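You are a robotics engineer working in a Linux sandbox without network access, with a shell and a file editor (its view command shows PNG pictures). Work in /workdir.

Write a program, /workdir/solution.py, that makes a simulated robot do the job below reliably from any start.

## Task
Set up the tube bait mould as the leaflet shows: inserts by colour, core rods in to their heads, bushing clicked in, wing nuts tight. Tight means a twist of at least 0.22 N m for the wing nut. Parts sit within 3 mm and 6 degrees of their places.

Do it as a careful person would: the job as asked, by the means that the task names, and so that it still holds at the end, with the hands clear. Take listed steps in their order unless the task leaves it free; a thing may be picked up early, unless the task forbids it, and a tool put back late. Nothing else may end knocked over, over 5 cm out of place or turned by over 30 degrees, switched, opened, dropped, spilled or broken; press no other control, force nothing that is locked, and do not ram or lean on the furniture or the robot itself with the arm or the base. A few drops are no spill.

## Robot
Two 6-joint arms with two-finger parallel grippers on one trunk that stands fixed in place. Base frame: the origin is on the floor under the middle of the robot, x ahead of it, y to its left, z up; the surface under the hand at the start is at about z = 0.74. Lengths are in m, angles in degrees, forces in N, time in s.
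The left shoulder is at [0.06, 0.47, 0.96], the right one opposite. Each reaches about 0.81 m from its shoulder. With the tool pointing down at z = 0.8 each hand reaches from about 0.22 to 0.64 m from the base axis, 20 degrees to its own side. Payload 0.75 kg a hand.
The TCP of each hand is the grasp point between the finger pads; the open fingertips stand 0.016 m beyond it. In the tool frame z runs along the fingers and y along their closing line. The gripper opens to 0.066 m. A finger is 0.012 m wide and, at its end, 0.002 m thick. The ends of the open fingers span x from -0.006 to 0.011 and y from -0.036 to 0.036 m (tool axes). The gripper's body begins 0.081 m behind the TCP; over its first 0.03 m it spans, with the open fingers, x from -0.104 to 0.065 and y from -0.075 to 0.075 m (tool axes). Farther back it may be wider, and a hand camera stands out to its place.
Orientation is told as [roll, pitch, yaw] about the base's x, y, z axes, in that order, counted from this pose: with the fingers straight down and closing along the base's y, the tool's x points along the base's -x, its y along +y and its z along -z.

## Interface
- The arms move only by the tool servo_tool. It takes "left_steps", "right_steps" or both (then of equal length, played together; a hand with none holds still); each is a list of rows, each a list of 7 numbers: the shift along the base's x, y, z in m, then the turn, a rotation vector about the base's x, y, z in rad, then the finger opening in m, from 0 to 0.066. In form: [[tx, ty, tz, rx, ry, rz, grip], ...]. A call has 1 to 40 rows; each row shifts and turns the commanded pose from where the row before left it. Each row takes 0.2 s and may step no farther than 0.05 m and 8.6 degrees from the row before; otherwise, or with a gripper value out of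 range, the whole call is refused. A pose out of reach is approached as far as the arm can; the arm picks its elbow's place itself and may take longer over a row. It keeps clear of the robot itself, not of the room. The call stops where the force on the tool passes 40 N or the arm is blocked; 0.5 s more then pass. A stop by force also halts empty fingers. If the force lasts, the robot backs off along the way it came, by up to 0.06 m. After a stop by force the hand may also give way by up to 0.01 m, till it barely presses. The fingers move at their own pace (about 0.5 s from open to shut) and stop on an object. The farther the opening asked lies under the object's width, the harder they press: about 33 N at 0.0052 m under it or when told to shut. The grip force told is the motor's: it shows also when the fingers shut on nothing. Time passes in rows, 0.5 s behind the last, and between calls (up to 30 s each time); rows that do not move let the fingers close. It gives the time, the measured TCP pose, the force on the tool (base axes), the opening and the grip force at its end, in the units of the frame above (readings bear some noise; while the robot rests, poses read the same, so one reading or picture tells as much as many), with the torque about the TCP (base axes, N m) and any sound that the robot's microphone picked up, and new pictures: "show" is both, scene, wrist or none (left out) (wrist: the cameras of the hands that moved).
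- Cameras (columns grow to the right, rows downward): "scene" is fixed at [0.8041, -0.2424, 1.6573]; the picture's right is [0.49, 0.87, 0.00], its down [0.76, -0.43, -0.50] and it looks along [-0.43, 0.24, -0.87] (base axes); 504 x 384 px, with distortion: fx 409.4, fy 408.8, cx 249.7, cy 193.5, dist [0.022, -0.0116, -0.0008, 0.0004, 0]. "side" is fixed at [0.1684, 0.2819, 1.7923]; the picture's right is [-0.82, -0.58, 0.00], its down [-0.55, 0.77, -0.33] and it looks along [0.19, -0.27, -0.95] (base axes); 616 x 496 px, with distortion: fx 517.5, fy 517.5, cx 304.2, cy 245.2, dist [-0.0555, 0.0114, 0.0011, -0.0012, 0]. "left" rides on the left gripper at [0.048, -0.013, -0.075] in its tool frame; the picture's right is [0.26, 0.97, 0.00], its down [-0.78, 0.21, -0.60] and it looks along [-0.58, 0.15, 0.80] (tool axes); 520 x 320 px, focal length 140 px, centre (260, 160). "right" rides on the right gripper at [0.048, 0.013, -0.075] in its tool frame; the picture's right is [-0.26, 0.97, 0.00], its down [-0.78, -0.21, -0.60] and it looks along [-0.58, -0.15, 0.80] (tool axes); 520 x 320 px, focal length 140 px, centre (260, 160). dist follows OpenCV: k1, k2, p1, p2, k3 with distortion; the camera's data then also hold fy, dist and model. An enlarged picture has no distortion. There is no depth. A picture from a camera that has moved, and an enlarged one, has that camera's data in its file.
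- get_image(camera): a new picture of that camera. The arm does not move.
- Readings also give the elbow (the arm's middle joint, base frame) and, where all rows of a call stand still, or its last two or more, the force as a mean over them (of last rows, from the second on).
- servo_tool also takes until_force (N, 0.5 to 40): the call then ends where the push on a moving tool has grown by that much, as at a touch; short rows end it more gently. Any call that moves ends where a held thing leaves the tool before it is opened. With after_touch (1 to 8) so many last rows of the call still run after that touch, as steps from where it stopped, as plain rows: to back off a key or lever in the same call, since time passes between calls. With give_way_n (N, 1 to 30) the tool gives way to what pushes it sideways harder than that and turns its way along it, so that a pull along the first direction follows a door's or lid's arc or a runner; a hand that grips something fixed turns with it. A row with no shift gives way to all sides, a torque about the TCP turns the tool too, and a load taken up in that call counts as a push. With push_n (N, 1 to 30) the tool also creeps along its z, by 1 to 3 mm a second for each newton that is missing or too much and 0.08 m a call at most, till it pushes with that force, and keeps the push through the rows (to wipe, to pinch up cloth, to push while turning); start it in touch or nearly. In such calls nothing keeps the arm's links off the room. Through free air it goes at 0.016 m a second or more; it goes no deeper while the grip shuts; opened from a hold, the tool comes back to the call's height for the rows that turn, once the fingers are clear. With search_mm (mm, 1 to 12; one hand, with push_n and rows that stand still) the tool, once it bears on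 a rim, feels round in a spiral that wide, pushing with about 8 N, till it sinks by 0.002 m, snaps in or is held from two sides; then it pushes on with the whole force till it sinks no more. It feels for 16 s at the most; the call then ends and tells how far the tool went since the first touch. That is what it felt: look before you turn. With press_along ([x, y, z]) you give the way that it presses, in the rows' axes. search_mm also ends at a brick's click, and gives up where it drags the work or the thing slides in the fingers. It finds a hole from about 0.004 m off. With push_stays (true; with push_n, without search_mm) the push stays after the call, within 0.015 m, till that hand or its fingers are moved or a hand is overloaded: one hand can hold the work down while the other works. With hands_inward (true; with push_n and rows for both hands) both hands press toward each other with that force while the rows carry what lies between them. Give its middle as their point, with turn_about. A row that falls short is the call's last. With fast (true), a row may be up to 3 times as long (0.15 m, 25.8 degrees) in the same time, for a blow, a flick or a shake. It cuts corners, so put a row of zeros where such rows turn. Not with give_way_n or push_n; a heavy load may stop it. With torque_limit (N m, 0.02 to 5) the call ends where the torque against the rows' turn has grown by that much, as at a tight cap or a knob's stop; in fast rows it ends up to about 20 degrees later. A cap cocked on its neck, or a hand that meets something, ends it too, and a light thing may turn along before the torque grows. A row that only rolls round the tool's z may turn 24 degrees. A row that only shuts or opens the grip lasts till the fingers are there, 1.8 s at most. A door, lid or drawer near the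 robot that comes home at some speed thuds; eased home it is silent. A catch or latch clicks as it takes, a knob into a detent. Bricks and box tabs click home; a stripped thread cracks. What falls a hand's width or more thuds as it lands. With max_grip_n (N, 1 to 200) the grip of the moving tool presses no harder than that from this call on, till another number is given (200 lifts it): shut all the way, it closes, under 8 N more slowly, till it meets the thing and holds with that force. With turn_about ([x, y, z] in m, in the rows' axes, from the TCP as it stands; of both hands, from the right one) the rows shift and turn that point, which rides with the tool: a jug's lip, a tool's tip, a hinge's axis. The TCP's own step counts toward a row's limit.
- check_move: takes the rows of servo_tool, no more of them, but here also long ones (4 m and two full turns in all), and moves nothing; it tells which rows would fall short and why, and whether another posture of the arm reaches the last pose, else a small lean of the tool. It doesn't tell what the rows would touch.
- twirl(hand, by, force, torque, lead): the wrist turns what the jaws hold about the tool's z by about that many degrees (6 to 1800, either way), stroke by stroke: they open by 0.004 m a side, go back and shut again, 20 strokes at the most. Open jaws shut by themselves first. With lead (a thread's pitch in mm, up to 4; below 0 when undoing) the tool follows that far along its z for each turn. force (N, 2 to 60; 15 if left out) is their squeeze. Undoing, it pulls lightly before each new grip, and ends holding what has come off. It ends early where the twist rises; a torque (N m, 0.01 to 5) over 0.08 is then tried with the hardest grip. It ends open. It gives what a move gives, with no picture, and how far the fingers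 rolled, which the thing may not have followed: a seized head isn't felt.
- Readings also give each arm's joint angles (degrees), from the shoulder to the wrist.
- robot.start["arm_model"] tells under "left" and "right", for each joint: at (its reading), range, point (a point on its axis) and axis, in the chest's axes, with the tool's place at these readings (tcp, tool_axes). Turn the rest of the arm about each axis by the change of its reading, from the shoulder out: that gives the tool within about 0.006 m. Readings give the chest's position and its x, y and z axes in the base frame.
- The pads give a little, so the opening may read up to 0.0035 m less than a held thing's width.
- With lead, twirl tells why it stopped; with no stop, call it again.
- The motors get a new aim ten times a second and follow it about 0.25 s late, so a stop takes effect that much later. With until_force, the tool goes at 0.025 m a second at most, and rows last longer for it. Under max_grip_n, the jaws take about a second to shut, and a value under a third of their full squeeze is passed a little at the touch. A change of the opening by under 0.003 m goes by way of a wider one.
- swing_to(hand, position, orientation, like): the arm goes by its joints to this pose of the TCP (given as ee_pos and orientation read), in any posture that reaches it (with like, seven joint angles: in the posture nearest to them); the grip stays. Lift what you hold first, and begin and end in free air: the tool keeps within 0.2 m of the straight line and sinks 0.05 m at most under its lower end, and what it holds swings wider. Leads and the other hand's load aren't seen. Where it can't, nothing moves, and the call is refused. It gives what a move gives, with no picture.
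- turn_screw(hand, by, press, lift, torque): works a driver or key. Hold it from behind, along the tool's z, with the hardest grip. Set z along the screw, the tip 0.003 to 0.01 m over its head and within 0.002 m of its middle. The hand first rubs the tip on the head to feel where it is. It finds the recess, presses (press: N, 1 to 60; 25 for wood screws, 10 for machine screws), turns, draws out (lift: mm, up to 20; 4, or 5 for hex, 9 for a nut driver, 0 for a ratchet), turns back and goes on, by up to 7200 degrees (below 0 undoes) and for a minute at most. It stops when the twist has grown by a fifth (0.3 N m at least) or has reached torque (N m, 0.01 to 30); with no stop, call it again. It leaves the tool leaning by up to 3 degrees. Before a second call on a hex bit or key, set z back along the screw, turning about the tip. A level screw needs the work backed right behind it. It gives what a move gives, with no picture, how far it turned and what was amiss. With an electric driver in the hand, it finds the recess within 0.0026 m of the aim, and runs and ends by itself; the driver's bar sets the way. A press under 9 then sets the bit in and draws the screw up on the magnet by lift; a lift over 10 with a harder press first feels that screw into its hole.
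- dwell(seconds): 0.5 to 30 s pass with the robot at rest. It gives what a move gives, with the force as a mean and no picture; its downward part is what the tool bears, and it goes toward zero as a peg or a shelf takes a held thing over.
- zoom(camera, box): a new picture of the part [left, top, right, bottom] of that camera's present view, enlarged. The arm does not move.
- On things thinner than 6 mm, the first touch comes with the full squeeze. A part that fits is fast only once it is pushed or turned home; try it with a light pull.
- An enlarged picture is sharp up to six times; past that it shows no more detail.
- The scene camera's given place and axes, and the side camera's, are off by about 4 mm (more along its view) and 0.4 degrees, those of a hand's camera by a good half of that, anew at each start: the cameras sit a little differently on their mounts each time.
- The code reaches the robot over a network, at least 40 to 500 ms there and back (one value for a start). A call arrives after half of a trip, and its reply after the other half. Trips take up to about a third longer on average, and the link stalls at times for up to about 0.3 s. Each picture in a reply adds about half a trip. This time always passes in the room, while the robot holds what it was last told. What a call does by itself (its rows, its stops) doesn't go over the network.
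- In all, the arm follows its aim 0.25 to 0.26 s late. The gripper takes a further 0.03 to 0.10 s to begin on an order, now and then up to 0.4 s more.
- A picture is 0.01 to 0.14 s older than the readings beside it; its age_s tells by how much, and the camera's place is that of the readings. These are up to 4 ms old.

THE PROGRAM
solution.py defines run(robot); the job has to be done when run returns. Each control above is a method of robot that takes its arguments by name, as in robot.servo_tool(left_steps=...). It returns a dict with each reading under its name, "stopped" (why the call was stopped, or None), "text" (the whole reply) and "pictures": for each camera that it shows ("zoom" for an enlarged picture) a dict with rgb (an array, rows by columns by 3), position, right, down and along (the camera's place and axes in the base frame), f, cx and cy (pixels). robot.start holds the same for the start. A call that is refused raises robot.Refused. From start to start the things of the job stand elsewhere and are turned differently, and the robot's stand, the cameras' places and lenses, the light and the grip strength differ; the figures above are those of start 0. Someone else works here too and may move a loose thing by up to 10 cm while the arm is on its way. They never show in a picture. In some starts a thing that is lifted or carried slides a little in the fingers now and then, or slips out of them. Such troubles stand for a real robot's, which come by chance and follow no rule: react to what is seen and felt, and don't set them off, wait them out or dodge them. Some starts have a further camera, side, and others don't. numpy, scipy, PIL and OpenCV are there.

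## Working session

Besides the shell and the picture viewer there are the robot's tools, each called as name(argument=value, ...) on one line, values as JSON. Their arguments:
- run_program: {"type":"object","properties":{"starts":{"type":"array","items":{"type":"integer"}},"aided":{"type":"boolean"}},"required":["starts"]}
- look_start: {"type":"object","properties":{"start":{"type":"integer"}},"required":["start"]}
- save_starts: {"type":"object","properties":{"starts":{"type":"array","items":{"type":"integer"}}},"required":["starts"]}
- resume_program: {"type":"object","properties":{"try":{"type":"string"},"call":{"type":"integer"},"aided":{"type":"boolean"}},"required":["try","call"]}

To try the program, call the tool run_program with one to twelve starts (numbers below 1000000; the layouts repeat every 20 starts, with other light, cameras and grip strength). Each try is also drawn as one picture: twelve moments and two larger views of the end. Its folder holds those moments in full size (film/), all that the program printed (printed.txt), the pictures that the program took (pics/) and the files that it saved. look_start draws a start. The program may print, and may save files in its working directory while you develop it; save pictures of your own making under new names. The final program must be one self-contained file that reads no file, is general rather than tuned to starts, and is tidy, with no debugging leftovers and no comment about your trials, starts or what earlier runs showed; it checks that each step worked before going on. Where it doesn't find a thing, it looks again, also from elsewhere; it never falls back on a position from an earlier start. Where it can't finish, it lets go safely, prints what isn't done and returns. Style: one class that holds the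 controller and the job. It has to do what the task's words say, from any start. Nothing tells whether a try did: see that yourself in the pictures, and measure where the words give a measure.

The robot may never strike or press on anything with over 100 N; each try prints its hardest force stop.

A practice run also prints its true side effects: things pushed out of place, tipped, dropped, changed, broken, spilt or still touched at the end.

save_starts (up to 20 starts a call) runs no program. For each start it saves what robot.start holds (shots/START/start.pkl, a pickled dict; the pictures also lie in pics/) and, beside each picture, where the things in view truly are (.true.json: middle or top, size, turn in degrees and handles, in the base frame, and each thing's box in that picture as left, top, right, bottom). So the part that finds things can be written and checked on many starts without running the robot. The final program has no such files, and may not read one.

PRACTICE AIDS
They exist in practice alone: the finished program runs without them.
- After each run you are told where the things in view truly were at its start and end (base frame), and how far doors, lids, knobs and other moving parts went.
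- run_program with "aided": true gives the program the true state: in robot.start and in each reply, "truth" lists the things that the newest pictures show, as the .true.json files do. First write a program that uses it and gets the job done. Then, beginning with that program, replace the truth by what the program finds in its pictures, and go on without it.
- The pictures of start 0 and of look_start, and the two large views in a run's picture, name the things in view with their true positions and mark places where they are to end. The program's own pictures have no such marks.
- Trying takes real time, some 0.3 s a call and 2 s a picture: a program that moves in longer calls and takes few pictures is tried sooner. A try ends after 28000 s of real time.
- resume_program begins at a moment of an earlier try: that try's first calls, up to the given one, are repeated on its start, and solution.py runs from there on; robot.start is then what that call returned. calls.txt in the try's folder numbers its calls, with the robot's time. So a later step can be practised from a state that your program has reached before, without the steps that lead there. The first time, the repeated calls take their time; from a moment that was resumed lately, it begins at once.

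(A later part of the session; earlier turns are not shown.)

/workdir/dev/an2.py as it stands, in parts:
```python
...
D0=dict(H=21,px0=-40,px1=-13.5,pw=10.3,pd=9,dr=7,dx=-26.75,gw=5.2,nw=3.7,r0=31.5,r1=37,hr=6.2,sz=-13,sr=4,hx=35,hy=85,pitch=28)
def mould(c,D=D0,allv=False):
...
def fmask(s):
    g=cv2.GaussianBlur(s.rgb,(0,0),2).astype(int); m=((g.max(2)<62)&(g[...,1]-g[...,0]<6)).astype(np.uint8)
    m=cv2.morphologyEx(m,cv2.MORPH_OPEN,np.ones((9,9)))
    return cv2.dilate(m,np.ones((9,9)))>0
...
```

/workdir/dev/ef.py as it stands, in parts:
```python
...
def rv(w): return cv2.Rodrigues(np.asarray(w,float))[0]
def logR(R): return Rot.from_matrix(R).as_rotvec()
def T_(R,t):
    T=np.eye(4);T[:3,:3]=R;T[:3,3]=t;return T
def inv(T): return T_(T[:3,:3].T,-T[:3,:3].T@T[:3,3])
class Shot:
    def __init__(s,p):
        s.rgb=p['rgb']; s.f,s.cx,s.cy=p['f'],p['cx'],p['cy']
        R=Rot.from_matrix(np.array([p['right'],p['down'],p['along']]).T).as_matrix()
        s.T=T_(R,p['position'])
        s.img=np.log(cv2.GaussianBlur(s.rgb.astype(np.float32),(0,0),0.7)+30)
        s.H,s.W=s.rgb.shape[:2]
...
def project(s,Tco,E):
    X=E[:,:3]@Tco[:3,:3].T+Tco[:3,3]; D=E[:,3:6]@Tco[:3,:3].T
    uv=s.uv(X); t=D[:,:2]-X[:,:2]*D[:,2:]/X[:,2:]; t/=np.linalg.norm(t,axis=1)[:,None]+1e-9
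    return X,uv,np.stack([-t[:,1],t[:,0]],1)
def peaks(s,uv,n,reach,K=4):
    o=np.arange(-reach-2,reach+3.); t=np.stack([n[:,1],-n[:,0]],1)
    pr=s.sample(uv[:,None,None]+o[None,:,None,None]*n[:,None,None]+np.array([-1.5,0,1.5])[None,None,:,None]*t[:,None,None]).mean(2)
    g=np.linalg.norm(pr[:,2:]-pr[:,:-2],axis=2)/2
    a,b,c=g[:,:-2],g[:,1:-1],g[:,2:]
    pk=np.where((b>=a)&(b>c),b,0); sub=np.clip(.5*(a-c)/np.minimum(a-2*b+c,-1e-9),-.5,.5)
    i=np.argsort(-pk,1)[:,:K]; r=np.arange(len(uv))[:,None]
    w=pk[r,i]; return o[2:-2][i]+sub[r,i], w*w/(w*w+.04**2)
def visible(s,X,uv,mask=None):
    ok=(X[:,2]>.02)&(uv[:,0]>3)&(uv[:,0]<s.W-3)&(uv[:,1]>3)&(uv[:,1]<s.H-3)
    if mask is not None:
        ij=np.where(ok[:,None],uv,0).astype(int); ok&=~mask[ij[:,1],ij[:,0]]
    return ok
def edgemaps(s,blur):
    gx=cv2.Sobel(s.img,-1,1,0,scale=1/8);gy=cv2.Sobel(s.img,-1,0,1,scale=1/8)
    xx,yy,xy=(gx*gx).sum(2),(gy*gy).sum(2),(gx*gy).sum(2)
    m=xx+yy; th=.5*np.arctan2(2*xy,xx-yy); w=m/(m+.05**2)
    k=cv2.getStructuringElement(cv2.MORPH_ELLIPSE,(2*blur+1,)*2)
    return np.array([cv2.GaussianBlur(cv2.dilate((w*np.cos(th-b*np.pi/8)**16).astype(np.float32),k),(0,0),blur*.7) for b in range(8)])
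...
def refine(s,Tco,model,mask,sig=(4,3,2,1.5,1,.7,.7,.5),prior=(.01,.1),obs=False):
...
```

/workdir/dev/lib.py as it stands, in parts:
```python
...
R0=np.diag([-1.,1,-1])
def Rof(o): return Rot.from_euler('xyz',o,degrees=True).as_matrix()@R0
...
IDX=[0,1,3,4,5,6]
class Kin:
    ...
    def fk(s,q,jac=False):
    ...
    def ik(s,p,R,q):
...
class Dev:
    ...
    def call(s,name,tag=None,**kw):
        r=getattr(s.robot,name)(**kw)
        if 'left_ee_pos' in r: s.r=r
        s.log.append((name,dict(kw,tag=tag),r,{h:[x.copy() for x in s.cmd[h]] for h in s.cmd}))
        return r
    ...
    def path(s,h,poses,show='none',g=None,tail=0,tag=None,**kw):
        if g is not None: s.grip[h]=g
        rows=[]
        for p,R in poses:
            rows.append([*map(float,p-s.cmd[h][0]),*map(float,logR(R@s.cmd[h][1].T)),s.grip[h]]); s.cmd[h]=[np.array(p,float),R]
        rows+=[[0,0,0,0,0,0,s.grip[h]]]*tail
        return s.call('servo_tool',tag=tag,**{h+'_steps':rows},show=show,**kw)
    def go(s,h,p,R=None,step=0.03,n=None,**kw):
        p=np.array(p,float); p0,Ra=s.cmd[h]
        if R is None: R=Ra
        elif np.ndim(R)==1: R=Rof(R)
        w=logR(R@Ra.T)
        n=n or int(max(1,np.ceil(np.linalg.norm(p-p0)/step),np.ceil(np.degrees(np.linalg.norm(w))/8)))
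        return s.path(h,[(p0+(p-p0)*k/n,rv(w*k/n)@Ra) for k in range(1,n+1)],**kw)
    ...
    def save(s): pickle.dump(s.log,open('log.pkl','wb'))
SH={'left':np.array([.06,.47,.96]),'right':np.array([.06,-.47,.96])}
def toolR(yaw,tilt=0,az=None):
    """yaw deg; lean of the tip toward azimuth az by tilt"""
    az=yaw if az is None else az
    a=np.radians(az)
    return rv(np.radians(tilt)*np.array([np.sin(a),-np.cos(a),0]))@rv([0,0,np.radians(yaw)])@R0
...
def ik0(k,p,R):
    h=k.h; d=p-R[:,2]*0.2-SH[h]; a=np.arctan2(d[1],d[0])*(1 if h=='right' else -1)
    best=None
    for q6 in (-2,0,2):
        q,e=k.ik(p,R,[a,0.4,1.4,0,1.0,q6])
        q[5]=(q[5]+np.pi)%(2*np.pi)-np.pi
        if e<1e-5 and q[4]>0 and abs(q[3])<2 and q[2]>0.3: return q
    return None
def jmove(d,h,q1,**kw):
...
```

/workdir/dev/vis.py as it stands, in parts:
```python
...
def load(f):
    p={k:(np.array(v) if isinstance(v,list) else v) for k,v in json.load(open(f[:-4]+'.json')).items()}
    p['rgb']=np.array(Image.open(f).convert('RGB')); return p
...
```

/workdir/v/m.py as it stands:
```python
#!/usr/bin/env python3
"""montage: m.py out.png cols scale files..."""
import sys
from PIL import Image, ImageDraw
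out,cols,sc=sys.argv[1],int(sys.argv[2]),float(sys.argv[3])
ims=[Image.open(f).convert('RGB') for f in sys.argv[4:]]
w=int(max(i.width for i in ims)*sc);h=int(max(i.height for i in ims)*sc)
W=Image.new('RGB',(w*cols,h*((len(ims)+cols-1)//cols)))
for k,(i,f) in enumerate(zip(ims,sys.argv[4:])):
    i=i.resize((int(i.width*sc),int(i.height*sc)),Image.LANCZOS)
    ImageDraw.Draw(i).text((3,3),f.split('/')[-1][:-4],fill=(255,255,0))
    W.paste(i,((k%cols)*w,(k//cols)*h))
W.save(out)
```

View /workdir/v/a.png

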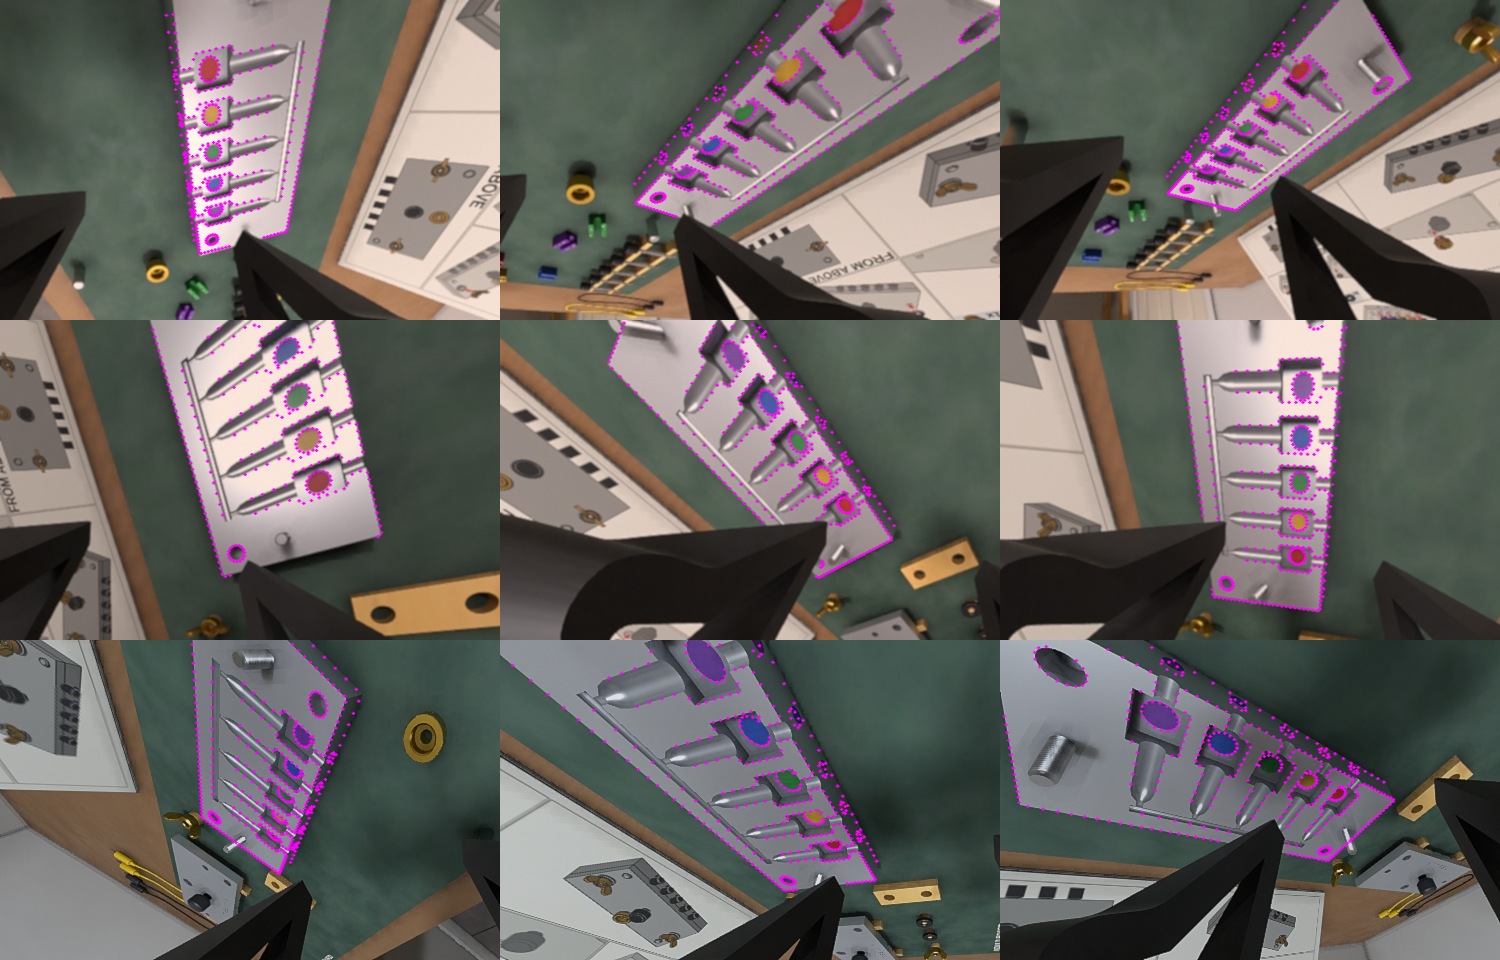

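```bash
cd /workdir/dev; cat > an3.py <<'EOF'
from an2 import *
out=pickle.load(open('fit006.pkl','rb'))
S=[]
for run,(M,res) in out.items():
    L=pickle.load(open(f'../runs/{run}/log.pkl','rb'))
    for k,(i,tag,T,sc) in enumerate(res):
        s=Shot(L[i][2]['pictures']['zoom']); S.append([run,k,s,fmask(s),T,tag])
D=dict(D0); keys=list(D)
for it,sg in enumerate((3,2,1.5,1,1,.8,.8)):
    H=np.eye(len(keys))*.01;g=np.zeros(len(keys))
    for e in S:
        run,k,s,mask,T,tag=e
        m=lambda c:mould(c,D)
        T,sc=refine(s,T,m,mask,sig=(1,.7)); e[4]=T
        c=inv(T)[:3,3]; E=m(c); A=mould(c,D,True)
        idx=[np.argmin(np.abs(A[:,:3]-p).sum(1)) for p in E[:,:3]]
        X,uv,n=project(s,T,E); ok=visible(s,X,uv,mask)
        d,w=peaks(s,uv,n,int(2.5*sg+2)); p=w*np.exp(-.5*(d/sg)**2); p/=p.sum(1)[:,None]+.15; W=p.sum(1)*ok; y=(p*d).sum(1)/(p.sum(1)+1e-9)
        a=np.hstack([n,-(n*X[:,:2]).sum(1)[:,None]/X[:,2:]])*s.f/X[:,2:]
        Jp=np.hstack([a,np.cross(X-T[:3,3],a)]); Jd=[]
        for kk in keys:
            D2=dict(D);D2[kk]+=.001; B=mould(c,D2,True)
            Jd.append((((B[idx,:3]-A[idx,:3])@T[:3,:3].T)*a).sum(1)/.001)
        Jd=np.array(Jd).T; Hp=np.linalg.inv(Jp.T@(Jp*W[:,None])); C=Jd.T@(Jp*W[:,None])
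        H+=Jd.T@(Jd*W[:,None])-C@Hp@C.T; g+=Jd.T@(W*y)-C@Hp@(Jp.T@(W*y))
    x=np.linalg.solve(H,g)
    for kk,v in zip(keys,x): D[kk]+=v*1.3
print({k:round(v,2) for k,v in D.items()})
for run,k,s,mask,T,tag in S:
    r=out[run][1][k]; out[run][1][k]=(r[0],r[1],*refine(s,T,lambda c:mould(c,D),mask,sig=(1,.7,.5)))
pickle.dump(out,open('fit006b.pkl','wb'))
EOF
time python3 an3.py
cat > an4.py <<'EOF'
from lib import *
from ef import T_,inv,Shot
from scipy.optimize import least_squares
out=pickle.load(open('fit006b.pkl','rb'))
def grav(k,q):
    # torque on each joint from unit masses at elbow, wrist and hand
    R=np.eye(3);t=np.zeros(3);A=[];P=[]
    for i in range(6):
        A.append(R@k.ax[i]);P.append(R@k.pt[i]+t)
        Ri=rv(k.ax[i]*(q[i]-k.at[i])); t=t+R@(k.pt[i]-Ri@k.pt[i]); R=R@Ri
    p=R@k.tcp+t; Rt=R@k.R
    ms=[(1,.8,P[1]*.35+P[2]*.65),(2,.8,P[2]*.45+P[4]*.55),(5,.75,p+Rt@np.array([-.012,0,-.115]))]
    return np.array([sum(m*np.cross(c-P[i],[0,0,-9.81])@A[i] for j,m,c in ms if j>=i) for i in range(6)])
def data(run):
    M,res=out[run]; L=pickle.load(open(f'../runs/{run}/log.pkl','rb')); D={}
    for h in ('left','right'):
        k=Kin(L[0][2],h); D[h]=[]
        for i,tag,T,sc in res:
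            if tag!=h: continue
            r=L[i-1][2]; s=Shot(L[i][2]['pictures']['zoom']); q=np.radians(r[h+'_joint angles'])[IDX]
            D[h].append(dict(q=q,Tr=s.T,Tt=T_(np.eye(3),M)@inv(T),ee=T_(Rof(r[h+'_orientation']),r[h+'_ee_pos']),g=grav(k,q),k=k,r=r,prev=L[i-3][2] if 'left_ee_pos' in L[i-3][2] else r,cmd=L[i-1][3][h]))
    return D
if __name__=='__main__':
  for run in out:
    D=data(run)
    for h in D:
        d=D[h]; k=d[0]['k']
        X=np.array([inv(e['ee'])@e['Tr'] for e in d]); Xm=T_(Rot.from_matrix(X[:,:3,:3]).mean().as_matrix(),X[:,:3,3].mean(0))
        print(run,h,'cam in tool',Xm[:3,3]*1000,X[:,:3,3].std(0)*1000,np.degrees(np.std([logR(x[:3,:3]@Xm[:3,:3].T) for x in X],0)),'fk err',np.std([k.fk(e['q'])[0]-e['ee'][:3,3] for e in d],0)*1000)
        for e in d:
            T=e['Tr']@inv(Xm); e['q2']=k.ik(T[:3,3],T[:3,:3],e['q'])[0]
        for mode in ('off','sag','back'):
            def f(x,rep=False):
                R=[]
                for e in d:
                    q=e['q2']+np.radians(x[:6])
                    if mode!='off': q=q+np.radians(x[15:21])*e['g']
                    if mode=='back': q=q+np.radians(x[21:27])*np.sign(e['q']-np.radians(e['prev'][h+'_joint angles'])[IDX])
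                    p,Rt=k.fk(q); T=T_(Rt,p)@Xm@T_(rv(np.radians(x[6:9])),x[9:12]/1000)
                    R.append(np.r_[(T[:3,3]-e['Tt'][:3,3])*1000-x[12:15],np.degrees(logR(T[:3,:3]@e['Tt'][:3,:3].T))*3])
                if rep: return np.array(R)
                return np.r_[np.ravel(R),x[:6]/10,x[6:9]/.5,x[9:12]/4,x[12:15]/5,x[15:]/3]
            x=least_squares(f,np.zeros(27),loss='soft_l1').x; R=f(x,True)
            print(' ',mode,'rms mm',R[:,:3].std(0).round(2),'deg',(R[:,3:].std(0)/3).round(2))
            if mode!='off': print('     off',x[:6].round(1),'cam',x[6:9].round(2),x[9:12].round(1),'M',x[12:15].round(1),'sag',x[15:21].round(2),x[21:].round(2) if mode=='back' else '')
EOF
python3 an4.py
```

```text
{'H': np.float64(22.48), 'px0': np.float64(-39.83), 'px1': np.float64(-13.9), 'pw': np.float64(9.99), 'pd': np.float64(9.76), 'dr': np.float64(6.64), 'dx': np.float64(-26.89), 'gw': np.float64(5.09), 'nw': np.float64(3.63), 'r0': np.float64(31.5), 'r1': np.float64(34.9), 'hr': np.float64(5.74), 'sz': np.float64(-16.9), 'sr': np.float64(3.57), 'hx': np.float64(34.83), 'hy': np.float64(84.69), 'pitch': np.float64(27.89)}
006_start0 left cam in tool [ 47.8509 -12.7544 -75.409 ] [0.2873 0.372  0.1922] [0.0397 0.0428 0.0823] fk err [0.2692 0.25   0.2597]
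  off rms mm [0.52 0.32 0.57] deg [0.13 0.18 0.07]
  sag rms mm [0.53 0.31 0.56] deg [0.11 0.17 0.08]
     off [ 0.8  0.5  0.2 -3.8 -1.8 -1.6] cam [-0.09  0.09  0.06] [ 1.1 -0.7 -0.4] M [4.5 5.6 5.2] sag [-0.    0.01 -0.07 -0.71 -0.42  0.14] 
  back rms mm [0.52 0.31 0.53] deg [0.12 0.17 0.08]
     off [ 0.8  0.5  0.3 -3.8 -1.9 -1.6] cam [-0.1   0.09  0.05] [ 1.  -0.7 -0.3] M [4.4 5.6 5.3] sag [-0.    0.   -0.11 -0.63 -0.18  0.02] [ 0.01  0.01 -0.01  0.02  0.02  0.02]
006_start0 right cam in tool [ 48.108   12.7216 -74.8677] [0.8328 0.9779 0.2096] [0.0526 0.0494 0.0356] fk err [0.2252 0.3523 0.289 ]
  off rms mm [0.45 0.32 0.27] deg [0.07 0.14 0.04]
  sag rms mm [0.45 0.31 0.26] deg [0.07 0.14 0.05]
     off [-0.2  0.4 -0.7  1.  -0.  -2.7] cam [0.03 0.17 0.11] [ 0.6 -0.6  2.3] M [-0.2  1.   5.8] sag [ 0.   -0.03  0.09 -0.23 -0.32  0.16] 
  back rms mm [0.45 0.31 0.25] deg [0.07 0.14 0.05]
     off [-0.2  0.4 -0.6  1.  -0.  -2.7] cam [0.04 0.17 0.11] [ 0.6 -0.6  2.3] M [-0.1  0.9  5.7] sag [ 0.   -0.03  0.07 -0.29 -0.33  0.17] [ 0.    0.   -0.01 -0.01  0.    0.04]
006_start1 left cam in tool [ 47.7381 -12.7965 -75.2425] [0.369  0.3218 0.1324] [0.0325 0.0548 0.0357] fk err [0.2716 0.3227 0.3864]
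  off rms mm [0.48 0.29 0.28] deg [0.08 0.14 0.05]
  sag rms mm [0.48 0.29 0.28] deg [0.07 0.14 0.05]
     off [ 0.2  0.5 -0.6 -0.5 -0.8  1.8] cam [ 0.17 -0.1  -0.06] [-1.4  0.5  4.1] M [2.6 0.4 6.5] sag [ 0.   -0.01  0.08 -0.41 -0.13 -0.12] 
  back rms mm [0.48 0.28 0.26] deg [0.08 0.14 0.05]
     off [ 0.2  0.5 -0.5 -0.5 -0.8  1.8] cam [ 0.17 -0.11 -0.06] [-1.4  0.5  4. ] M [2.5 0.5 6.7] sag [ 0.   -0.01  0.07 -0.34 -0.02 -0.11] [ 0.    0.   -0.02  0.01 -0.01 -0.02]
006_start1 right cam in tool [ 48.043   12.6412 -74.8744] [0.7006 0.8537 0.2213] [0.061  0.0465 0.0236] fk err [0.3099 0.2592 0.3373]
  off rms mm [0.49 0.35 0.29] deg [0.06 0.12 0.05]
  sag rms mm [0.48 0.31 0.28] deg [0.06 0.12 0.05]
     off [ 0.2  0.6 -0.8 -0.3 -1.4  4.2] cam [-0.1   0.08  0.06] [ 0.4 -2.1  2.3] M [ 4.9 -0.2  4.3] sag [ 0.   -0.04  0.1  -0.24 -0.05 -0.23] 
  back rms mm [0.42 0.31 0.25] deg [0.07 0.11 0.05]
     off [ 0.2  0.8 -0.7 -0.3 -1.5  4.1] cam [-0.1   0.07  0.06] [ 0.4 -1.9  2.1] M [5. 0. 4.] sag [-0.   -0.05  0.06 -0.21  0.09 -0.23] [-0.03 -0.02 -0.03  0.01  0.    0.03]
006_start3 left cam in tool [ 47.699  -12.7415 -75.3409] [0.3161 0.2258 0.15  ] [0.034  0.046  0.0465] fk err [0.2396 0.215  0.2761]
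  off rms mm [0.83 0.33 0.49] deg [0.08 0.24 0.08]
  sag rms mm [0.81 0.31 0.49] deg [0.09 0.24 0.08]
     off [ 0.5  0.6 -0.1 -0.8  0.3  1.8] cam [ 0.07 -0.11 -0.11] [ 1.4  0.6 -0.3] M [-3.3 -0.1  5.1] sag [ 0.   -0.03 -0.03 -0.14 -0.11 -1.1 ] 
  back rms mm [0.73 0.33 0.47] deg [0.08 0.25 0.07]
     off [ 0.4  0.9 -0.3 -0.8  0.3  1.8] cam [ 0.07 -0.1  -0.11] [ 1.5  0.6 -0.3] M [-2.7 -0.5  4.4] sag [ 0.   -0.05 -0.02 -0.23  0.13 -0.87] [-0.04  0.02  0.04 -0.01  0.07 -0.06]
006_start3 right cam in tool [ 47.8262  12.7489 -74.9733] [0.5549 0.7998 0.2133] [0.0357 0.0423 0.0332] fk err [0.2902 0.2666 0.38  ]
  off rms mm [0.44 0.34 0.41] deg [0.06 0.14 0.05]
  sag rms mm [0.45 0.32 0.4 ] deg [0.06 0.13 0.06]
     off [-0.1  0.4 -0.8  1.5 -0.8  0.2] cam [0.11 0.2  0.15] [-0.2  1.1  3.1] M [0.3 2.5 5.3] sag [-0.   -0.04  0.16 -0.11 -0.04  0.11] 
  back rms mm [0.45 0.31 0.4 ] deg [0.06 0.13 0.06]
     off [-0.1  0.5 -1.1  1.5 -0.8  0.3] cam [0.11 0.19 0.15] [-0.2  1.1  3.2] M [0.2 2.6 5.3] sag [ 0.   -0.05  0.23 -0.01 -0.19  0.12] [-0.01  0.    0.01  0.01 -0.02 -0.07]
real	3m13.392s
user	3m11.036s
sys	0m1.512s
```

```bash
cd /workdir/dev; python3 - <<'EOF'
import re
s=open('ef.py').read()
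s=s.replace("s.img=np.log(cv2.GaussianBlur(s.rgb.astype(np.float32),(0,0),0.7)+30)","s.img=cv2.GaussianBlur(s.rgb.astype(np.float32),(0,0),0.7)+30")
s=s.replace("    w=pk[r,i]; return","    w=pk[r,i]/pr[:,2:-2].mean(2)[r,i]; return")
s=s.replace("gx=cv2.Sobel(s.img,-1,1,0,scale=1/8);gy=cv2.Sobel(s.img,-1,0,1,scale=1/8)","lg=np.log(s.img);gx=cv2.Sobel(lg,-1,1,0,scale=1/8);gy=cv2.Sobel(lg,-1,0,1,scale=1/8)")
open('ef.py','w').write(s)
s=open('an2.py').read()
s=s.replace("H=21,","H=25,").replace("pd=9,","pd=10,").replace("r1=37","r1=35.5").replace("sz=-13","sz=-17")
open('an2.py','w').write(s)
s=open('an3.py').read()
s=s.replace("fit006.pkl","fit006b.pkl").replace("(3,2,1.5,1,1,.8,.8)","(1.5,1,.8)").replace("round(v,2)","round(float(v),2)")
open('an3.py','w').write(s)
EOF
python3 an3.py
cat > an5.py <<'EOF'
from an4 import *
for run in out:
    D=data(run)
    for h in D:
        d=D[h]; k=d[0]['k']
        A=np.vstack([np.hstack([e['ee'][:3,:3],np.eye(3)]) for e in d]); b=np.concatenate([e['Tr'][:3,3]-e['ee'][:3,3] for e in d]); x=np.linalg.lstsq(A,b)[0]
        print(run,h,'c',x[:3]*1000,'b',x[3:]*1000,'res',(A@x-b).std()*1000,'fk-ee',np.mean([k.fk(e['q'])[0]-e['ee'][:3,3] for e in d],0)*1000)
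        X=np.array([inv(e['ee'])@e['Tr'] for e in d]); Xm=T_(Rot.from_matrix(X[:,:3,:3]).mean().as_matrix(),x[:3])
        for src in ('cam','ee','q'):
            for e in d:
                T=e['Tr']@inv(Xm) if src=='cam' else e['ee']; e['q2']=k.ik(T[:3,3],T[:3,:3],e['q'])[0] if src!='q' else e['q']
            def f(x,rep=False):
                R=[]
                for e in d:
                    p,Rt=k.fk(e['q2']+np.radians(x[:6])); T=T_(Rt,p)@Xm@T_(rv(np.radians(x[6:9])),x[9:12]/1000)
                    R.append(np.r_[(T[:3,3]-e['Tt'][:3,3]-[0,0,.005])*1000-x[12:15],np.degrees(logR(T[:3,:3]@e['Tt'][:3,:3].T))*3])
                if rep: return np.array(R)
                return np.r_[np.ravel(R),x[:6]/10,x[6:9]/.5,x[9:12]/4,x[12:15]/1]
            x=least_squares(f,np.zeros(15),loss='soft_l1').x; R=f(x,True)
            print('   ',src,'rms mm',R[:,:3].std(0).round(2),'deg',(R[:,3:].std(0)/3).round(2),x[:6].round(1),x[12:].round(1))
        if run=='006_start0':
          for e in d[1:9]:
            qc=k.ik(*e['cmd'],e['q'])[0]; q0=np.radians(e['prev'][h+'_joint angles'])[IDX]
            print('      moved',np.degrees(e['q']-q0).round(0),'err',np.degrees(e['q']-qc).round(1))
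EOF
python3 an5.py
```

```text
{'H': 22.63, 'px0': -40.02, 'px1': -13.82, 'pw': 10.11, 'pd': 9.81, 'dr': 6.75, 'dx': -26.91, 'gw': 5.15, 'nw': 3.68, 'r0': 31.5, 'r1': 34.96, 'hr': 5.87, 'sz': -17.05, 'sr': 3.69, 'hx': 34.9, 'hy': 84.82, 'pitch': 27.94}
006_start0 left c [ 47.6942 -12.6335 -75.1791] b [-0.4207 -0.1385  0.1804] res 0.20100260646768725 fk-ee [ 0.0762  0.0157 -0.032 ]
    cam rms mm [0.3  0.33 0.48] deg [0.13 0.14 0.07] [ 1.   0.4  0.  -3.9 -2.  -1.3] [4.  4.2 0.3]
    ee rms mm [0.35 0.37 0.5 ] deg [0.13 0.16 0.09] [ 1.1  0.3  0.1 -3.9 -2.  -1.3] [4.  4.2 0.3]
    q rms mm [0.24 0.35 0.6 ] deg [0.14 0.17 0.1 ] [ 1.2  0.4 -0.  -3.9 -2.  -1.2] [3.7 3.7 0.3]
      moved [ 17.  -1.  -7. -21.  26.  12.] err [-0.7  1.  -1.1  1.8  1.6 -1.8]
      moved [-14.   9. -14.  13.  -4.  10.] err [-0.6  1.2 -1.9  0.9  2.6 -1.2]
      moved [ 14.   2.  10. -42. -21.  19.] err [-0.2 -0.3 -0.8  3.7  1.1 -3.8]
      moved [  6.   4. -19.  30.  38.  11.] err [-0.1 -0.   0.4  1.   0.3 -1. ]
      moved [ -1. -16.  33.   3. -36.  -0.] err [-0.4  1.6 -0.7  2.   1.2 -2. ]
      moved [ -8.  -7.   7. -14.  -3.   1.] err [-0.6  0.8 -0.1  3.   0.7 -3. ]
      moved [-11.  -3.  11.  45. -12.   3.] err [-0.1  1.1 -0.1  1.1  0.3 -1.4]
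      moved [  8.  31. -55. -28.  44.  10.] err [-0.2 -0.7  1.7  1.1 -0.6 -0.8]
006_start0 right c [ 47.7228  12.5598 -75.4922] b [-0.8616 -0.3893 -1.0963] res 0.23287690347145712 fk-ee [0.0493 0.0582 0.0124]
    cam rms mm [0.31 0.26 0.24] deg [0.06 0.1  0.04] [-0.3  0.1 -0.2  1.  -0.2 -2.7] [0.2 0.4 0.5]
    ee rms mm [0.31 0.25 0.37] deg [0.08 0.1  0.06] [-0.3  0.1 -0.1  1.  -0.2 -2.7] [0.8 0.7 0.8]
    q rms mm [0.38 0.4  0.45] deg [0.06 0.1  0.07] [-0.3  0.1 -0.1  1.  -0.2 -2.7] [1.1 0.8 0.7]
      moved [  8.  -2.   4. -24.   6.   6.] err [-0.1  1.9 -1.7 -0.2  2.8  0.1]
      moved [ 0.  5. -6. -0. -4. 27.] err [-0.3 -0.1 -0.6  0.8  3.1 -0.9]
      moved [  5. -12.  13.   2.   2.  12.] err [-0.5  1.5 -1.6  1.1  2.8 -1.3]
      moved [  3.   1.   8. -30. -12.   2.] err [-0.1 -0.4 -1.3  3.9  3.1 -3.9]
      moved [-11.  23. -46.  32.  27.  34.] err [-0.3 -0.5  1.1  1.1  1.  -1.4]
      moved [ 16.  -4.  12. -28.  -8.   6.] err [ 0.1  1.2  0.1  2.2  1.3 -1.7]
      moved [-5.  0. -5. 30.  5.  9.] err [-0.2 -0.2  0.5  1.4  1.  -1.2]
      moved [-11.  -4.   4. -12.  -8.   4.] err [-0.5  1.4 -0.6  2.2  1.9 -1.9]
006_start1 left c [ 47.7078 -12.5855 -75.2937] b [-0.3025 -0.3756 -0.0235] res 0.15509215381122246 fk-ee [ 0.0015 -0.0415  0.0713]
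    cam rms mm [0.28 0.26 0.28] deg [0.06 0.1  0.04] [ 0.3  0.3 -0.1 -0.6 -0.9  1.8] [ 2.2 -0.1  0.5]
    ee rms mm [0.26 0.25 0.33] deg [0.09 0.11 0.04] [ 0.4  0.3 -0.2 -0.6 -0.9  1.9] [2.4 0.2 0.4]
    q rms mm [0.3  0.26 0.41] deg [0.1  0.14 0.06] [ 0.3  0.3 -0.2 -0.6 -0.9  1.9] [2.7 0.2 0.3]
006_start1 right c [ 47.6749  12.6026 -74.6761] b [-0.6283 -0.9529 -0.2493] res 0.1631437551842343 fk-ee [-0.081  -0.0417 -0.0348]
    cam rms mm [0.33 0.4  0.23] deg [0.06 0.09 0.03] [ 0.4  0.  -0.2 -0.4 -1.4  4.4] [ 3.2 -0.2  0.4]
    ee rms mm [0.31 0.42 0.26] deg [0.06 0.1  0.05] [ 0.4 -0.1 -0.  -0.4 -1.5  4.4] [3.6 0.3 0.6]
    q rms mm [0.29 0.44 0.34] deg [0.07 0.11 0.05] [ 0.4 -0.1 -0.1 -0.3 -1.5  4.3] [3.8 0.3 0.6]
006_start3 left c [ 47.67   -12.6369 -74.8939] b [-0.3138 -0.1362  0.4355] res 0.1614266585689268 fk-ee [ 0.0029 -0.0139 -0.0669]
    cam rms mm [0.53 0.21 0.43] deg [0.07 0.14 0.06] [ 0.3  0.3 -0.2 -0.8  0.3  1.6] [-1.7  0.3  0.3]
    ee rms mm [0.52 0.24 0.42] deg [0.06 0.14 0.07] [ 0.3  0.3 -0.2 -0.8  0.3  1.6] [-1.4  0.5  0.2]
    q rms mm [0.47 0.29 0.5 ] deg [0.08 0.15 0.08] [ 0.3  0.3 -0.3 -0.8  0.4  1.6] [-1.3  0.4  0.1]
006_start3 right c [ 47.6546  12.6966 -74.892 ] b [-0.6233 -0.6374 -0.3485] res 0.19632743934258648 fk-ee [ 0.0226  0.0648 -0.147 ]
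    cam rms mm [0.3  0.33 0.39] deg [0.06 0.11 0.06] [-0.2 -0.1  0.1  1.5 -0.9  0.2] [0.5 1.5 0.6]
    ee rms mm [0.32 0.35 0.4 ] deg [0.06 0.11 0.05] [-0.1 -0.1 -0.   1.4 -0.9  0.3] [1.1 2.5 0.7]
    q rms mm [0.41 0.38 0.49] deg [0.07 0.12 0.06] [-0.2 -0.2  0.1  1.4 -1.   0.3] [1.  2.2 0.7]
```

```bash
cd /workdir/dev; cat > an6.py <<'EOF'
from lib import *
L=pickle.load(open('../runs/006_start0/log.pkl','rb'))
for h in ('left','right'):
  n_=0
  for i,(n,kw,r,c) in enumerate(L[1:]):
    if n=='servo_tool' and h+'_steps' in kw:
        p=np.array(r[h+'_ee_pos']);R=Rof(r[h+'_orientation']); w=logR(R@c[h][1].T)
        n_+=1
        if n_<16: print(h,len(kw[h+'_steps']),((p-c[h][0])*1000).round(1),'base',np.degrees(w).round(1),'tool',np.degrees(R.T@w).round(1),'z',R[:,2].round(2),[l[:90] for l in r['text'].split('\n') if 'reach' in l or 'short' in l or 'took' in l])
EOF
python3 an6.py
```

```text
left 13 [ 0.6 -1.2  3.2] base [-0.9  0.3 -0.1] tool [0.9 0.3 0.1] z [-0.02 -0.   -1.  ] []
left 14 [-1.2  2.7 -2.4] base [ 0.1  1.8 -0.7] tool [ 1.9 -0.1 -0.1] z [ 0.28 -0.42 -0.86] []
left 5 [-0.8  1.4 -5.2] base [ 0.5  2.1 -0.4] tool [ 2.2 -0.4  0.3] z [ 0.13 -0.09 -0.99] []
left 5 [ 1.3  3.  -3.5] base [ 0.5  1.8 -0.6] tool [1.8 0.7 0.1] z [ 0.16 -0.31 -0.94] []
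left 6 [-2.6 -1.1  3. ] base [ 0.1  1.5 -0.7] tool [ 1.5 -0.5  0.3] z [ 0.56 -0.18 -0.8 ] []
left 7 [-3.4  1.1 -1.7] base [ 0.   1.2 -0.7] tool [1.2 0.3 0.6] z [ 0.05 -0.04 -1.  ] []
left 4 [ -1.7   1.3 -12.3] base [ 1.2  2.  -0.5] tool [1.7 1.7 0.1] z [ 0.19 -0.32 -0.93] []
left 4 [-2.5  2.8 -8.5] base [ 0.5  2.2 -0.5] tool [2.1 1.  0.1] z [ 0.38 -0.23 -0.9 ] []
left 8 [-1.1  0.3 -8.1] base [ 0.3  0.8 -0.5] tool [0.2 1.  0.1] z [ 0.27 -0.49 -0.83] []
left 6 [-4.   2.2 -1. ] base [-0.5  0.9 -0.4] tool [1.  0.3 0.2] z [ 0.04 -0.15 -0.99] []
left 5 [ -3.6   1.  -10.3] base [ 0.7  1.8 -0.7] tool [1.5 1.3 0.5] z [ 0.3  -0.2  -0.93] []
left 5 [-3.   5.  -0.7] base [-0.3  0.8 -0.4] tool [0.8 0.3 0.2] z [ 0.3  -0.09 -0.95] []
left 8 [-3.   0.6 -2.2] base [ 0.2  0.2 -0.3] tool [-0.2  0.2  0.3] z [ 0.15 -0.15 -0.98] []
left 5 [ -3.    0.9 -10.1] base [0.9 0.7 0.1] tool [-1.1  0.1 -0.2] z [ 0.15 -0.3  -0.94] []
left 5 [-4.7  3.3 -2.6] base [0.9 0.4 0.3] tool [-0.7 -0.7 -0.2] z [ 0.26 -0.53 -0.8 ] []
right 12 [0.1 1.1 4.7] base [0.6 0.6 0.1] tool [-0.6  0.6 -0.1] z [-0.02 -0.   -1.  ] []
right 22 [-3.1 -4.3 -0.5] base [-1.5  1.7  0.5] tool [-2.1 -1.1  0.2] z [ 0.21  0.52 -0.83] []
right 4 [ -0.5  -3.5 -11.1] base [-2.4  1.9 -0.1] tool [-2.5 -1.7  0.1] z [ 0.21  0.29 -0.94] []
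right 5 [-3.7 -5.6 -0.9] base [-1.6  1.9  0.3] tool [-2.4 -0.9  0. ] z [ 0.26  0.34 -0.9 ] []
right 4 [-0.4 -1.7 -7.2] base [-1.8  2.   0.4] tool [-2.7 -0.5 -0. ] z [ 0.18  0.34 -0.92] []
right 5 [-0.7 -1.4  5.4] base [-1.2  1.3 -0.2] tool [-1.5 -0.8  0. ] z [ 0.42  0.27 -0.87] []
right 11 [-4.5 -5.7 -2.9] base [-0.7  1.4  0.7] tool [-1.6  0.4 -0.3] z [ 0.2   0.33 -0.92] []
right 6 [ -7.9  -4.1 -17.3] base [-2.   2.5  0.2] tool [-3.2  0.3 -0.5] z [ 0.42  0.21 -0.88] []
right 6 [-4.6 -3.1 -1.4] base [-0.5  1.3  0.6] tool [-1.5  0.4 -0.1] z [ 0.11  0.36 -0.92] []
right 5 [ -3.1  -4.  -15.4] base [-1.3  2.7  0.4] tool [-2.6  1.6  0.1] z [ 0.37  0.32 -0.87] []
right 4 [ -2.   -1.  -13.8] base [-0.7  2.   0.7] tool [-1.7  1.3 -0.4] z [ 0.24  0.23 -0.94] []
right 6 [-7.9 -2.5 -4.9] base [-0.6  1.4  1. ] tool [-1.6  0.8 -0.6] z [ 0.33  0.36 -0.87] []
right 5 [ -3.3  -3.1 -12.6] base [-0.5  1.   0.4] tool [-0.5  1.  -0. ] z [ 0.11  0.43 -0.9 ] []
right 5 [ -1.6  -2.3 -18.4] base [-0.7  2.   0.3] tool [-1.   1.9 -0.1] z [ 0.23  0.15 -0.96] []
right 6 [-2.3 -0.8  2.7] base [ 0.4 -0.1  0.4] tool [-0.5 -0.1 -0.2] z [ 0.43  0.37 -0.82] []
```

```bash
cd /workdir; cat > dev/exp.py <<'EOF'
from lib import *
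def run(robot):
    d=Dev(robot)
    rng=np.random.default_rng(2)
    try:
        d.go('right',[0.30,-0.42,0.95])
        h='left';k=d.kin[h]
        p=np.array([.47,.02,.87]);R=toolR(-20,25,-47)
        q0=ik0(k,p,R); jmove(d,h,q0)
        r=d.call('swing_to',hand=h,position=list(p),orientation=list(Rot.from_matrix(R@R0).as_euler('xyz',degrees=True)),tag='swing'); d.p(r['text'])
        d.cmd[h]=[p,R]
        amp=np.radians([.05,.1,.1,.1,.1,.1]); a=0
        for s in [10,10,5]+[1]*16+[-2]*8+[-1]*18:
            a+=s; d.path(h,[k.fk(q0+amp*a)],tag=('fine',a))
        for i in range(45):
            p=rng.uniform([.3,-.05,.85],[.52,.35,.92]); az=np.degrees(np.arctan2(*(p-SH[h])[1::-1]))
            R=toolR(az+rng.uniform(-90,90),rng.uniform(0,40),az+rng.uniform(-30,30)); q=ik0(k,p,R)
            if q is None or q[4]<.35 or q[2]<.7 or abs(q[5])>2.8: continue
            jmove(d,h,q,tag='big'); d.path(h,[],tail=2,tag='rest')
            for j in range(3):
                q2=q+np.radians([1,1.6,1.6,1.5,1.5,1.5])*rng.choice([-1,1],6)
                qa=k.ik(*d.cmd[h],q)[0]; n=1+2*j
                d.path(h,[k.fk(qa+(q2-qa)*(t+1)/n) for t in range(n)],tag=('small',n))
    finally: d.save()
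EOF
```

```text
(no output)
```

run_program(starts=[0,1])

```text
start 0: the program ran to its end; ended at 414 s after 253 calls; force stops 0; side effects: none; picture: runs/007_start0/film.png
truly, at the start (base frame, m): guide pin middle [0.303, -0.042, 0.766], turned -22.0 degrees; guide pin middle [0.489, -0.092, 0.766], turned -31.0 degrees; red skirt insert middle [0.331, -0.245, 0.759], turned -95.0 degrees; core rod middle [0.526, -0.14, 0.765], turned -90.0 degrees; gold skirt insert middle [0.344, -0.3, 0.759], turned -83.0 degrees; core rod middle [0.526, -0.178, 0.765], turned -90.0 degrees; green skirt insert middle [0.43, -0.119, 0.759], turned -153.0 degrees; core rod middle [0.526, -0.216, 0.765], turned -90.0 degrees; blue skirt insert middle [0.415, -0.27, 0.759], turned -90.0 degrees; core rod middle [0.526, -0.254, 0.765], turned -90.0 degrees; purple skirt insert middle [0.407, -0.166, 0.759], turned -25.0 degrees; core rod middle [0.526, -0.292, 0.765], turned -90.0 degrees; tube mould lid middle [0.535, 0.34, 0.784], turned -90.0 degrees; clamp washer middle [0.41, 0.275, 0.761], turned -90.0 degrees; clamp washer middle [0.41, 0.325, 0.761], turned -90.0 degrees; sprue bushing middle [0.385, -0.063, 0.762], turned 37.0 degrees
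truly, at the end (base frame, m): guide pin middle [0.303, -0.042, 0.766], turned -22.0 degrees; guide pin middle [0.489, -0.092, 0.766], turned -31.0 degrees; red skirt insert middle [0.331, -0.245, 0.759], turned -95.0 degrees; core rod middle [0.526, -0.14, 0.765], turned -90.0 degrees; gold skirt insert middle [0.344, -0.3, 0.759], turned -83.0 degrees; core rod middle [0.526, -0.178, 0.765], turned -90.0 degrees; green skirt insert middle [0.43, -0.119, 0.759], turned -153.0 degrees; core rod middle [0.526, -0.216, 0.765], turned -90.0 degrees; blue skirt insert middle [0.415, -0.27, 0.759], turned -90.0 degrees; core rod middle [0.526, -0.254, 0.765], turned -90.0 degrees; purple skirt insert middle [0.407, -0.166, 0.759], turned -25.0 degrees; core rod middle [0.526, -0.292, 0.765], turned -90.0 degrees; tube mould lid middle [0.535, 0.34, 0.784], turned -90.0 degrees; clamp washer middle [0.41, 0.275, 0.761], turned -90.0 degrees; clamp washer middle [0.41, 0.325, 0.761], turned -90.0 degrees; sprue bushing middle [0.385, -0.063, 0.762], turned 37.0 degrees

start 1: the program ran to its end; ended at 391 s after 253 calls; force stops 0; side effects: none; picture: runs/007_start1/film.png
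truly, at the start (base frame, m): guide pin middle [0.537, -0.005, 0.766], turned -32.0 degrees; guide pin middle [0.312, 0.342, 0.766], turned -63.0 degrees; red skirt insert middle [0.379, -0.276, 0.759], turned -136.0 degrees; core rod middle [0.476, -0.19, 0.765], turned -90.0 degrees; gold skirt insert middle [0.394, -0.371, 0.759], turned -54.0 degrees; core rod middle [0.476, -0.228, 0.765], turned -90.0 degrees; green skirt insert middle [0.276, -0.179, 0.759], turned -46.0 degrees; core rod middle [0.476, -0.266, 0.765], turned -90.0 degrees; blue skirt insert middle [0.31, -0.307, 0.759], turned 110.0 degrees; core rod middle [0.476, -0.304, 0.765], turned -90.0 degrees; purple skirt insert middle [0.354, -0.225, 0.759], turned 144.0 degrees; core rod middle [0.476, -0.342, 0.765], turned -90.0 degrees; tube mould lid middle [0.485, 0.29, 0.784], turned -90.0 degrees; clamp washer middle [0.36, 0.225, 0.761], turned -90.0 degrees; clamp washer middle [0.36, 0.275, 0.761], turned -90.0 degrees; sprue bushing middle [0.425, -0.132, 0.762], turned -101.0 degrees
truly, at the end (base frame, m): guide pin middle [0.537, -0.005, 0.766], turned -32.0 degrees; guide pin middle [0.312, 0.342, 0.766], turned -63.0 degrees; red skirt insert middle [0.379, -0.276, 0.759], turned -136.0 degrees; core rod middle [0.476, -0.19, 0.765], turned -90.0 degrees; gold skirt insert middle [0.394, -0.371, 0.759], turned -54.0 degrees; core rod middle [0.476, -0.228, 0.765], turned -90.0 degrees; green skirt insert middle [0.276, -0.179, 0.759], turned -46.0 degrees; core rod middle [0.476, -0.266, 0.765], turned -90.0 degrees; blue skirt insert middle [0.31, -0.307, 0.759], turned 110.0 degrees; core rod middle [0.476, -0.304, 0.765], turned -90.0 degrees; purple skirt insert middle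 [0.354, -0.225, 0.759], turned 144.0 degrees; core rod middle [0.476, -0.342, 0.765], turned -90.0 degrees; tube mould lid middle [0.485, 0.29, 0.784], turned -90.0 degrees; clamp washer middle [0.36, 0.225, 0.761], turned -90.0 degrees; clamp washer middle [0.36, 0.275, 0.761], turned -90.0 degrees; sprue bushing middle [0.425, -0.132, 0.762], turned -101.0 degrees
```

```bash
cd /workdir/dev; cat > an7.py <<'EOF'
from an4 import *
import glob
import cv2
for run in sorted(glob.glob('../runs/007*')):
    L=pickle.load(open(run+'/log.pkl','rb')); h='left'; k=Kin(L[0][2],h); F=[];B=[];qp=None
    for n,kw,r,c in L[1:]:
        q=np.radians(r[h+'_joint angles'])[IDX]; qe=k.ik(np.array(r[h+'_ee_pos']),Rof(r[h+'_orientation']),q)[0]; qc=k.ik(*c[h],q)[0]
        J=k.fk(q,True)[2]; tau=J.T@np.r_[r[h+'_force'],r[h+'_ft_torque']]
        t=kw['tag']
        if t=='swing': print('swing',np.degrees(qe-qc).round(2))
        if t and t[0]=='fine': F.append(np.r_[t[1],np.degrees(qe-qc),np.degrees(qe),tau])
        elif t and t!='swing': B.append((t,np.degrees(qe-qc),np.degrees(qe-qp),grav(k,q),tau))
        qp=qe
    F=np.array(F); im=np.full((600,1500,3),255,np.uint8)
    for j in range(6):
        x=(F[:,0]-F[:,0].min())/(np.ptp(F[:,0]))*460+20+500*(j%3); y=280-(F[:,7+j]-F[:,7+j].min())/(.1*np.ptp(F[:,0])*(.5 if j==0 else 1))*260+300*(j//3)
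        P=np.c_[x,y].astype(np.int32); cv2.polylines(im,[P],False,(0,0,200))
        for p in P: cv2.circle(im,tuple(map(int,p)),2,(0,0,0))
    cv2.imwrite('../v/f%s.png'%run[-1],im)
    print(run)
    for j in range(6):
        o=''
        for sel in ('big',('small',1),('small',3),('small',5)):
            b=[x for x in B if x[0]==sel and abs(x[2][j])>.25]
            A=np.array([[1,x[3][j]*(j in(1,2,3,4)),np.sign(x[2][j])] for x in b]); y=np.array([x[1][j] for x in b])
            x=np.linalg.lstsq(A,y)[0]; o+=f' | {x.round(2)} rms {(A@x-y).std():.2f}'
        print(j,o)
    print('rest drift',np.array([x[2] for x in B if x[0]=='rest']).std(0).round(2),'g range',np.array([x[3] for x in B]).min(0).round(1),np.array([x[3] for x in B]).max(0).round(1))
EOF
python3 an7.py; python3 ../v/m.py ../v/a.png 1 0.8 ../v/f0.png ../v/f1.png
```

```text
swing [-0.12  0.22  0.45  0.12 -0.28  0.13]
../runs/007_start0
0  | [-0.1   0.   -0.03] rms 0.19 | [-0.18  0.   -0.01] rms 0.16 | [-0.16  0.   -0.09] rms 0.15 | [-0.13  0.   -0.15] rms 0.12
1  | [ 0.04  0.11 -0.83] rms 0.31 | [ 0.44  0.05 -0.7 ] rms 0.21 | [ 0.18  0.1  -0.76] rms 0.28 | [ 0.44  0.08 -0.78] rms 0.21
2  | [-2.18  0.86 -0.53] rms 0.40 | [-0.5   0.31 -0.34] rms 0.39 | [-1.56  0.7  -0.29] rms 0.40 | [-1.22  0.55 -0.31] rms 0.26
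3  | [-0.02 -0.   -0.21] rms 0.28 | [ 0.01 -0.01 -0.21] rms 0.31 | [ 0.03  0.44 -0.07] rms 0.22 | [ 0.01 -0.17 -0.24] rms 0.34
4  | [ 0.12 -0.86 -0.25] rms 0.32 | [ 0.11 -0.22 -0.27] rms 0.28 | [ 0.12 -0.34 -0.07] rms 0.36 | [-0.05  0.45 -0.05] rms 0.30
5  | [-0.13  0.   -0.13] rms 0.35 | [-0.19  0.   -0.05] rms 0.41 | [-0.15  0.   -0.07] rms 0.34 | [-0.21  0.   -0.02] rms 0.41
rest drift [0.03 0.09 0.19 0.15 0.15 0.18] g range [ 0.   3.3  2.5 -0.2 -0.  -0. ] [0.  9.6 3.9 0.2 0.4 0. ]
swing [-0.16  0.15  1.23  0.25 -0.38 -0.35]
../runs/007_start1
0  | [-0.06  0.   -0.07] rms 0.13 | [-0.09  0.   -0.11] rms 0.10 | [-0.07  0.   -0.12] rms 0.07 | [-0.12  0.   -0.15] rms 0.10
1  | [ 0.04  0.13 -0.81] rms 0.17 | [ 0.45  0.06 -0.76] rms 0.23 | [ 0.02  0.14 -0.89] rms 0.15 | [ 0.39  0.09 -0.81] rms 0.18
2  | [ 0.22  0.08 -0.52] rms 0.23 | [-0.03  0.15 -0.39] rms 0.28 | [ 0.54 -0.   -0.29] rms 0.21 | [-0.63  0.35 -0.3 ] rms 0.24
3  | [-0.05  0.23 -0.17] rms 0.26 | [-0.08  0.47 -0.1 ] rms 0.19 | [-0.1   0.81 -0.06] rms 0.23 | [-0.05 -0.37 -0.16] rms 0.31
4  | [ 0.02  0.26 -0.24] rms 0.24 | [-0.02  0.65 -0.32] rms 0.24 | [ 0.16 -0.29 -0.24] rms 0.24 | [-0.06  0.75 -0.1 ] rms 0.22
5  | [-0.02  0.   -0.13] rms 0.29 | [-0.02  0.   -0.14] rms 0.23 | [0.01 0.   0.  ] rms 0.29 | [-0.07  0.    0.01] rms 0.42
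rest drift [0.03 0.07 0.13 0.15 0.1  0.13] g range [ 0.   3.3  2.5 -0.2 -0.  -0. ] [0.  9.6 3.8 0.2 0.4 0. ]
```

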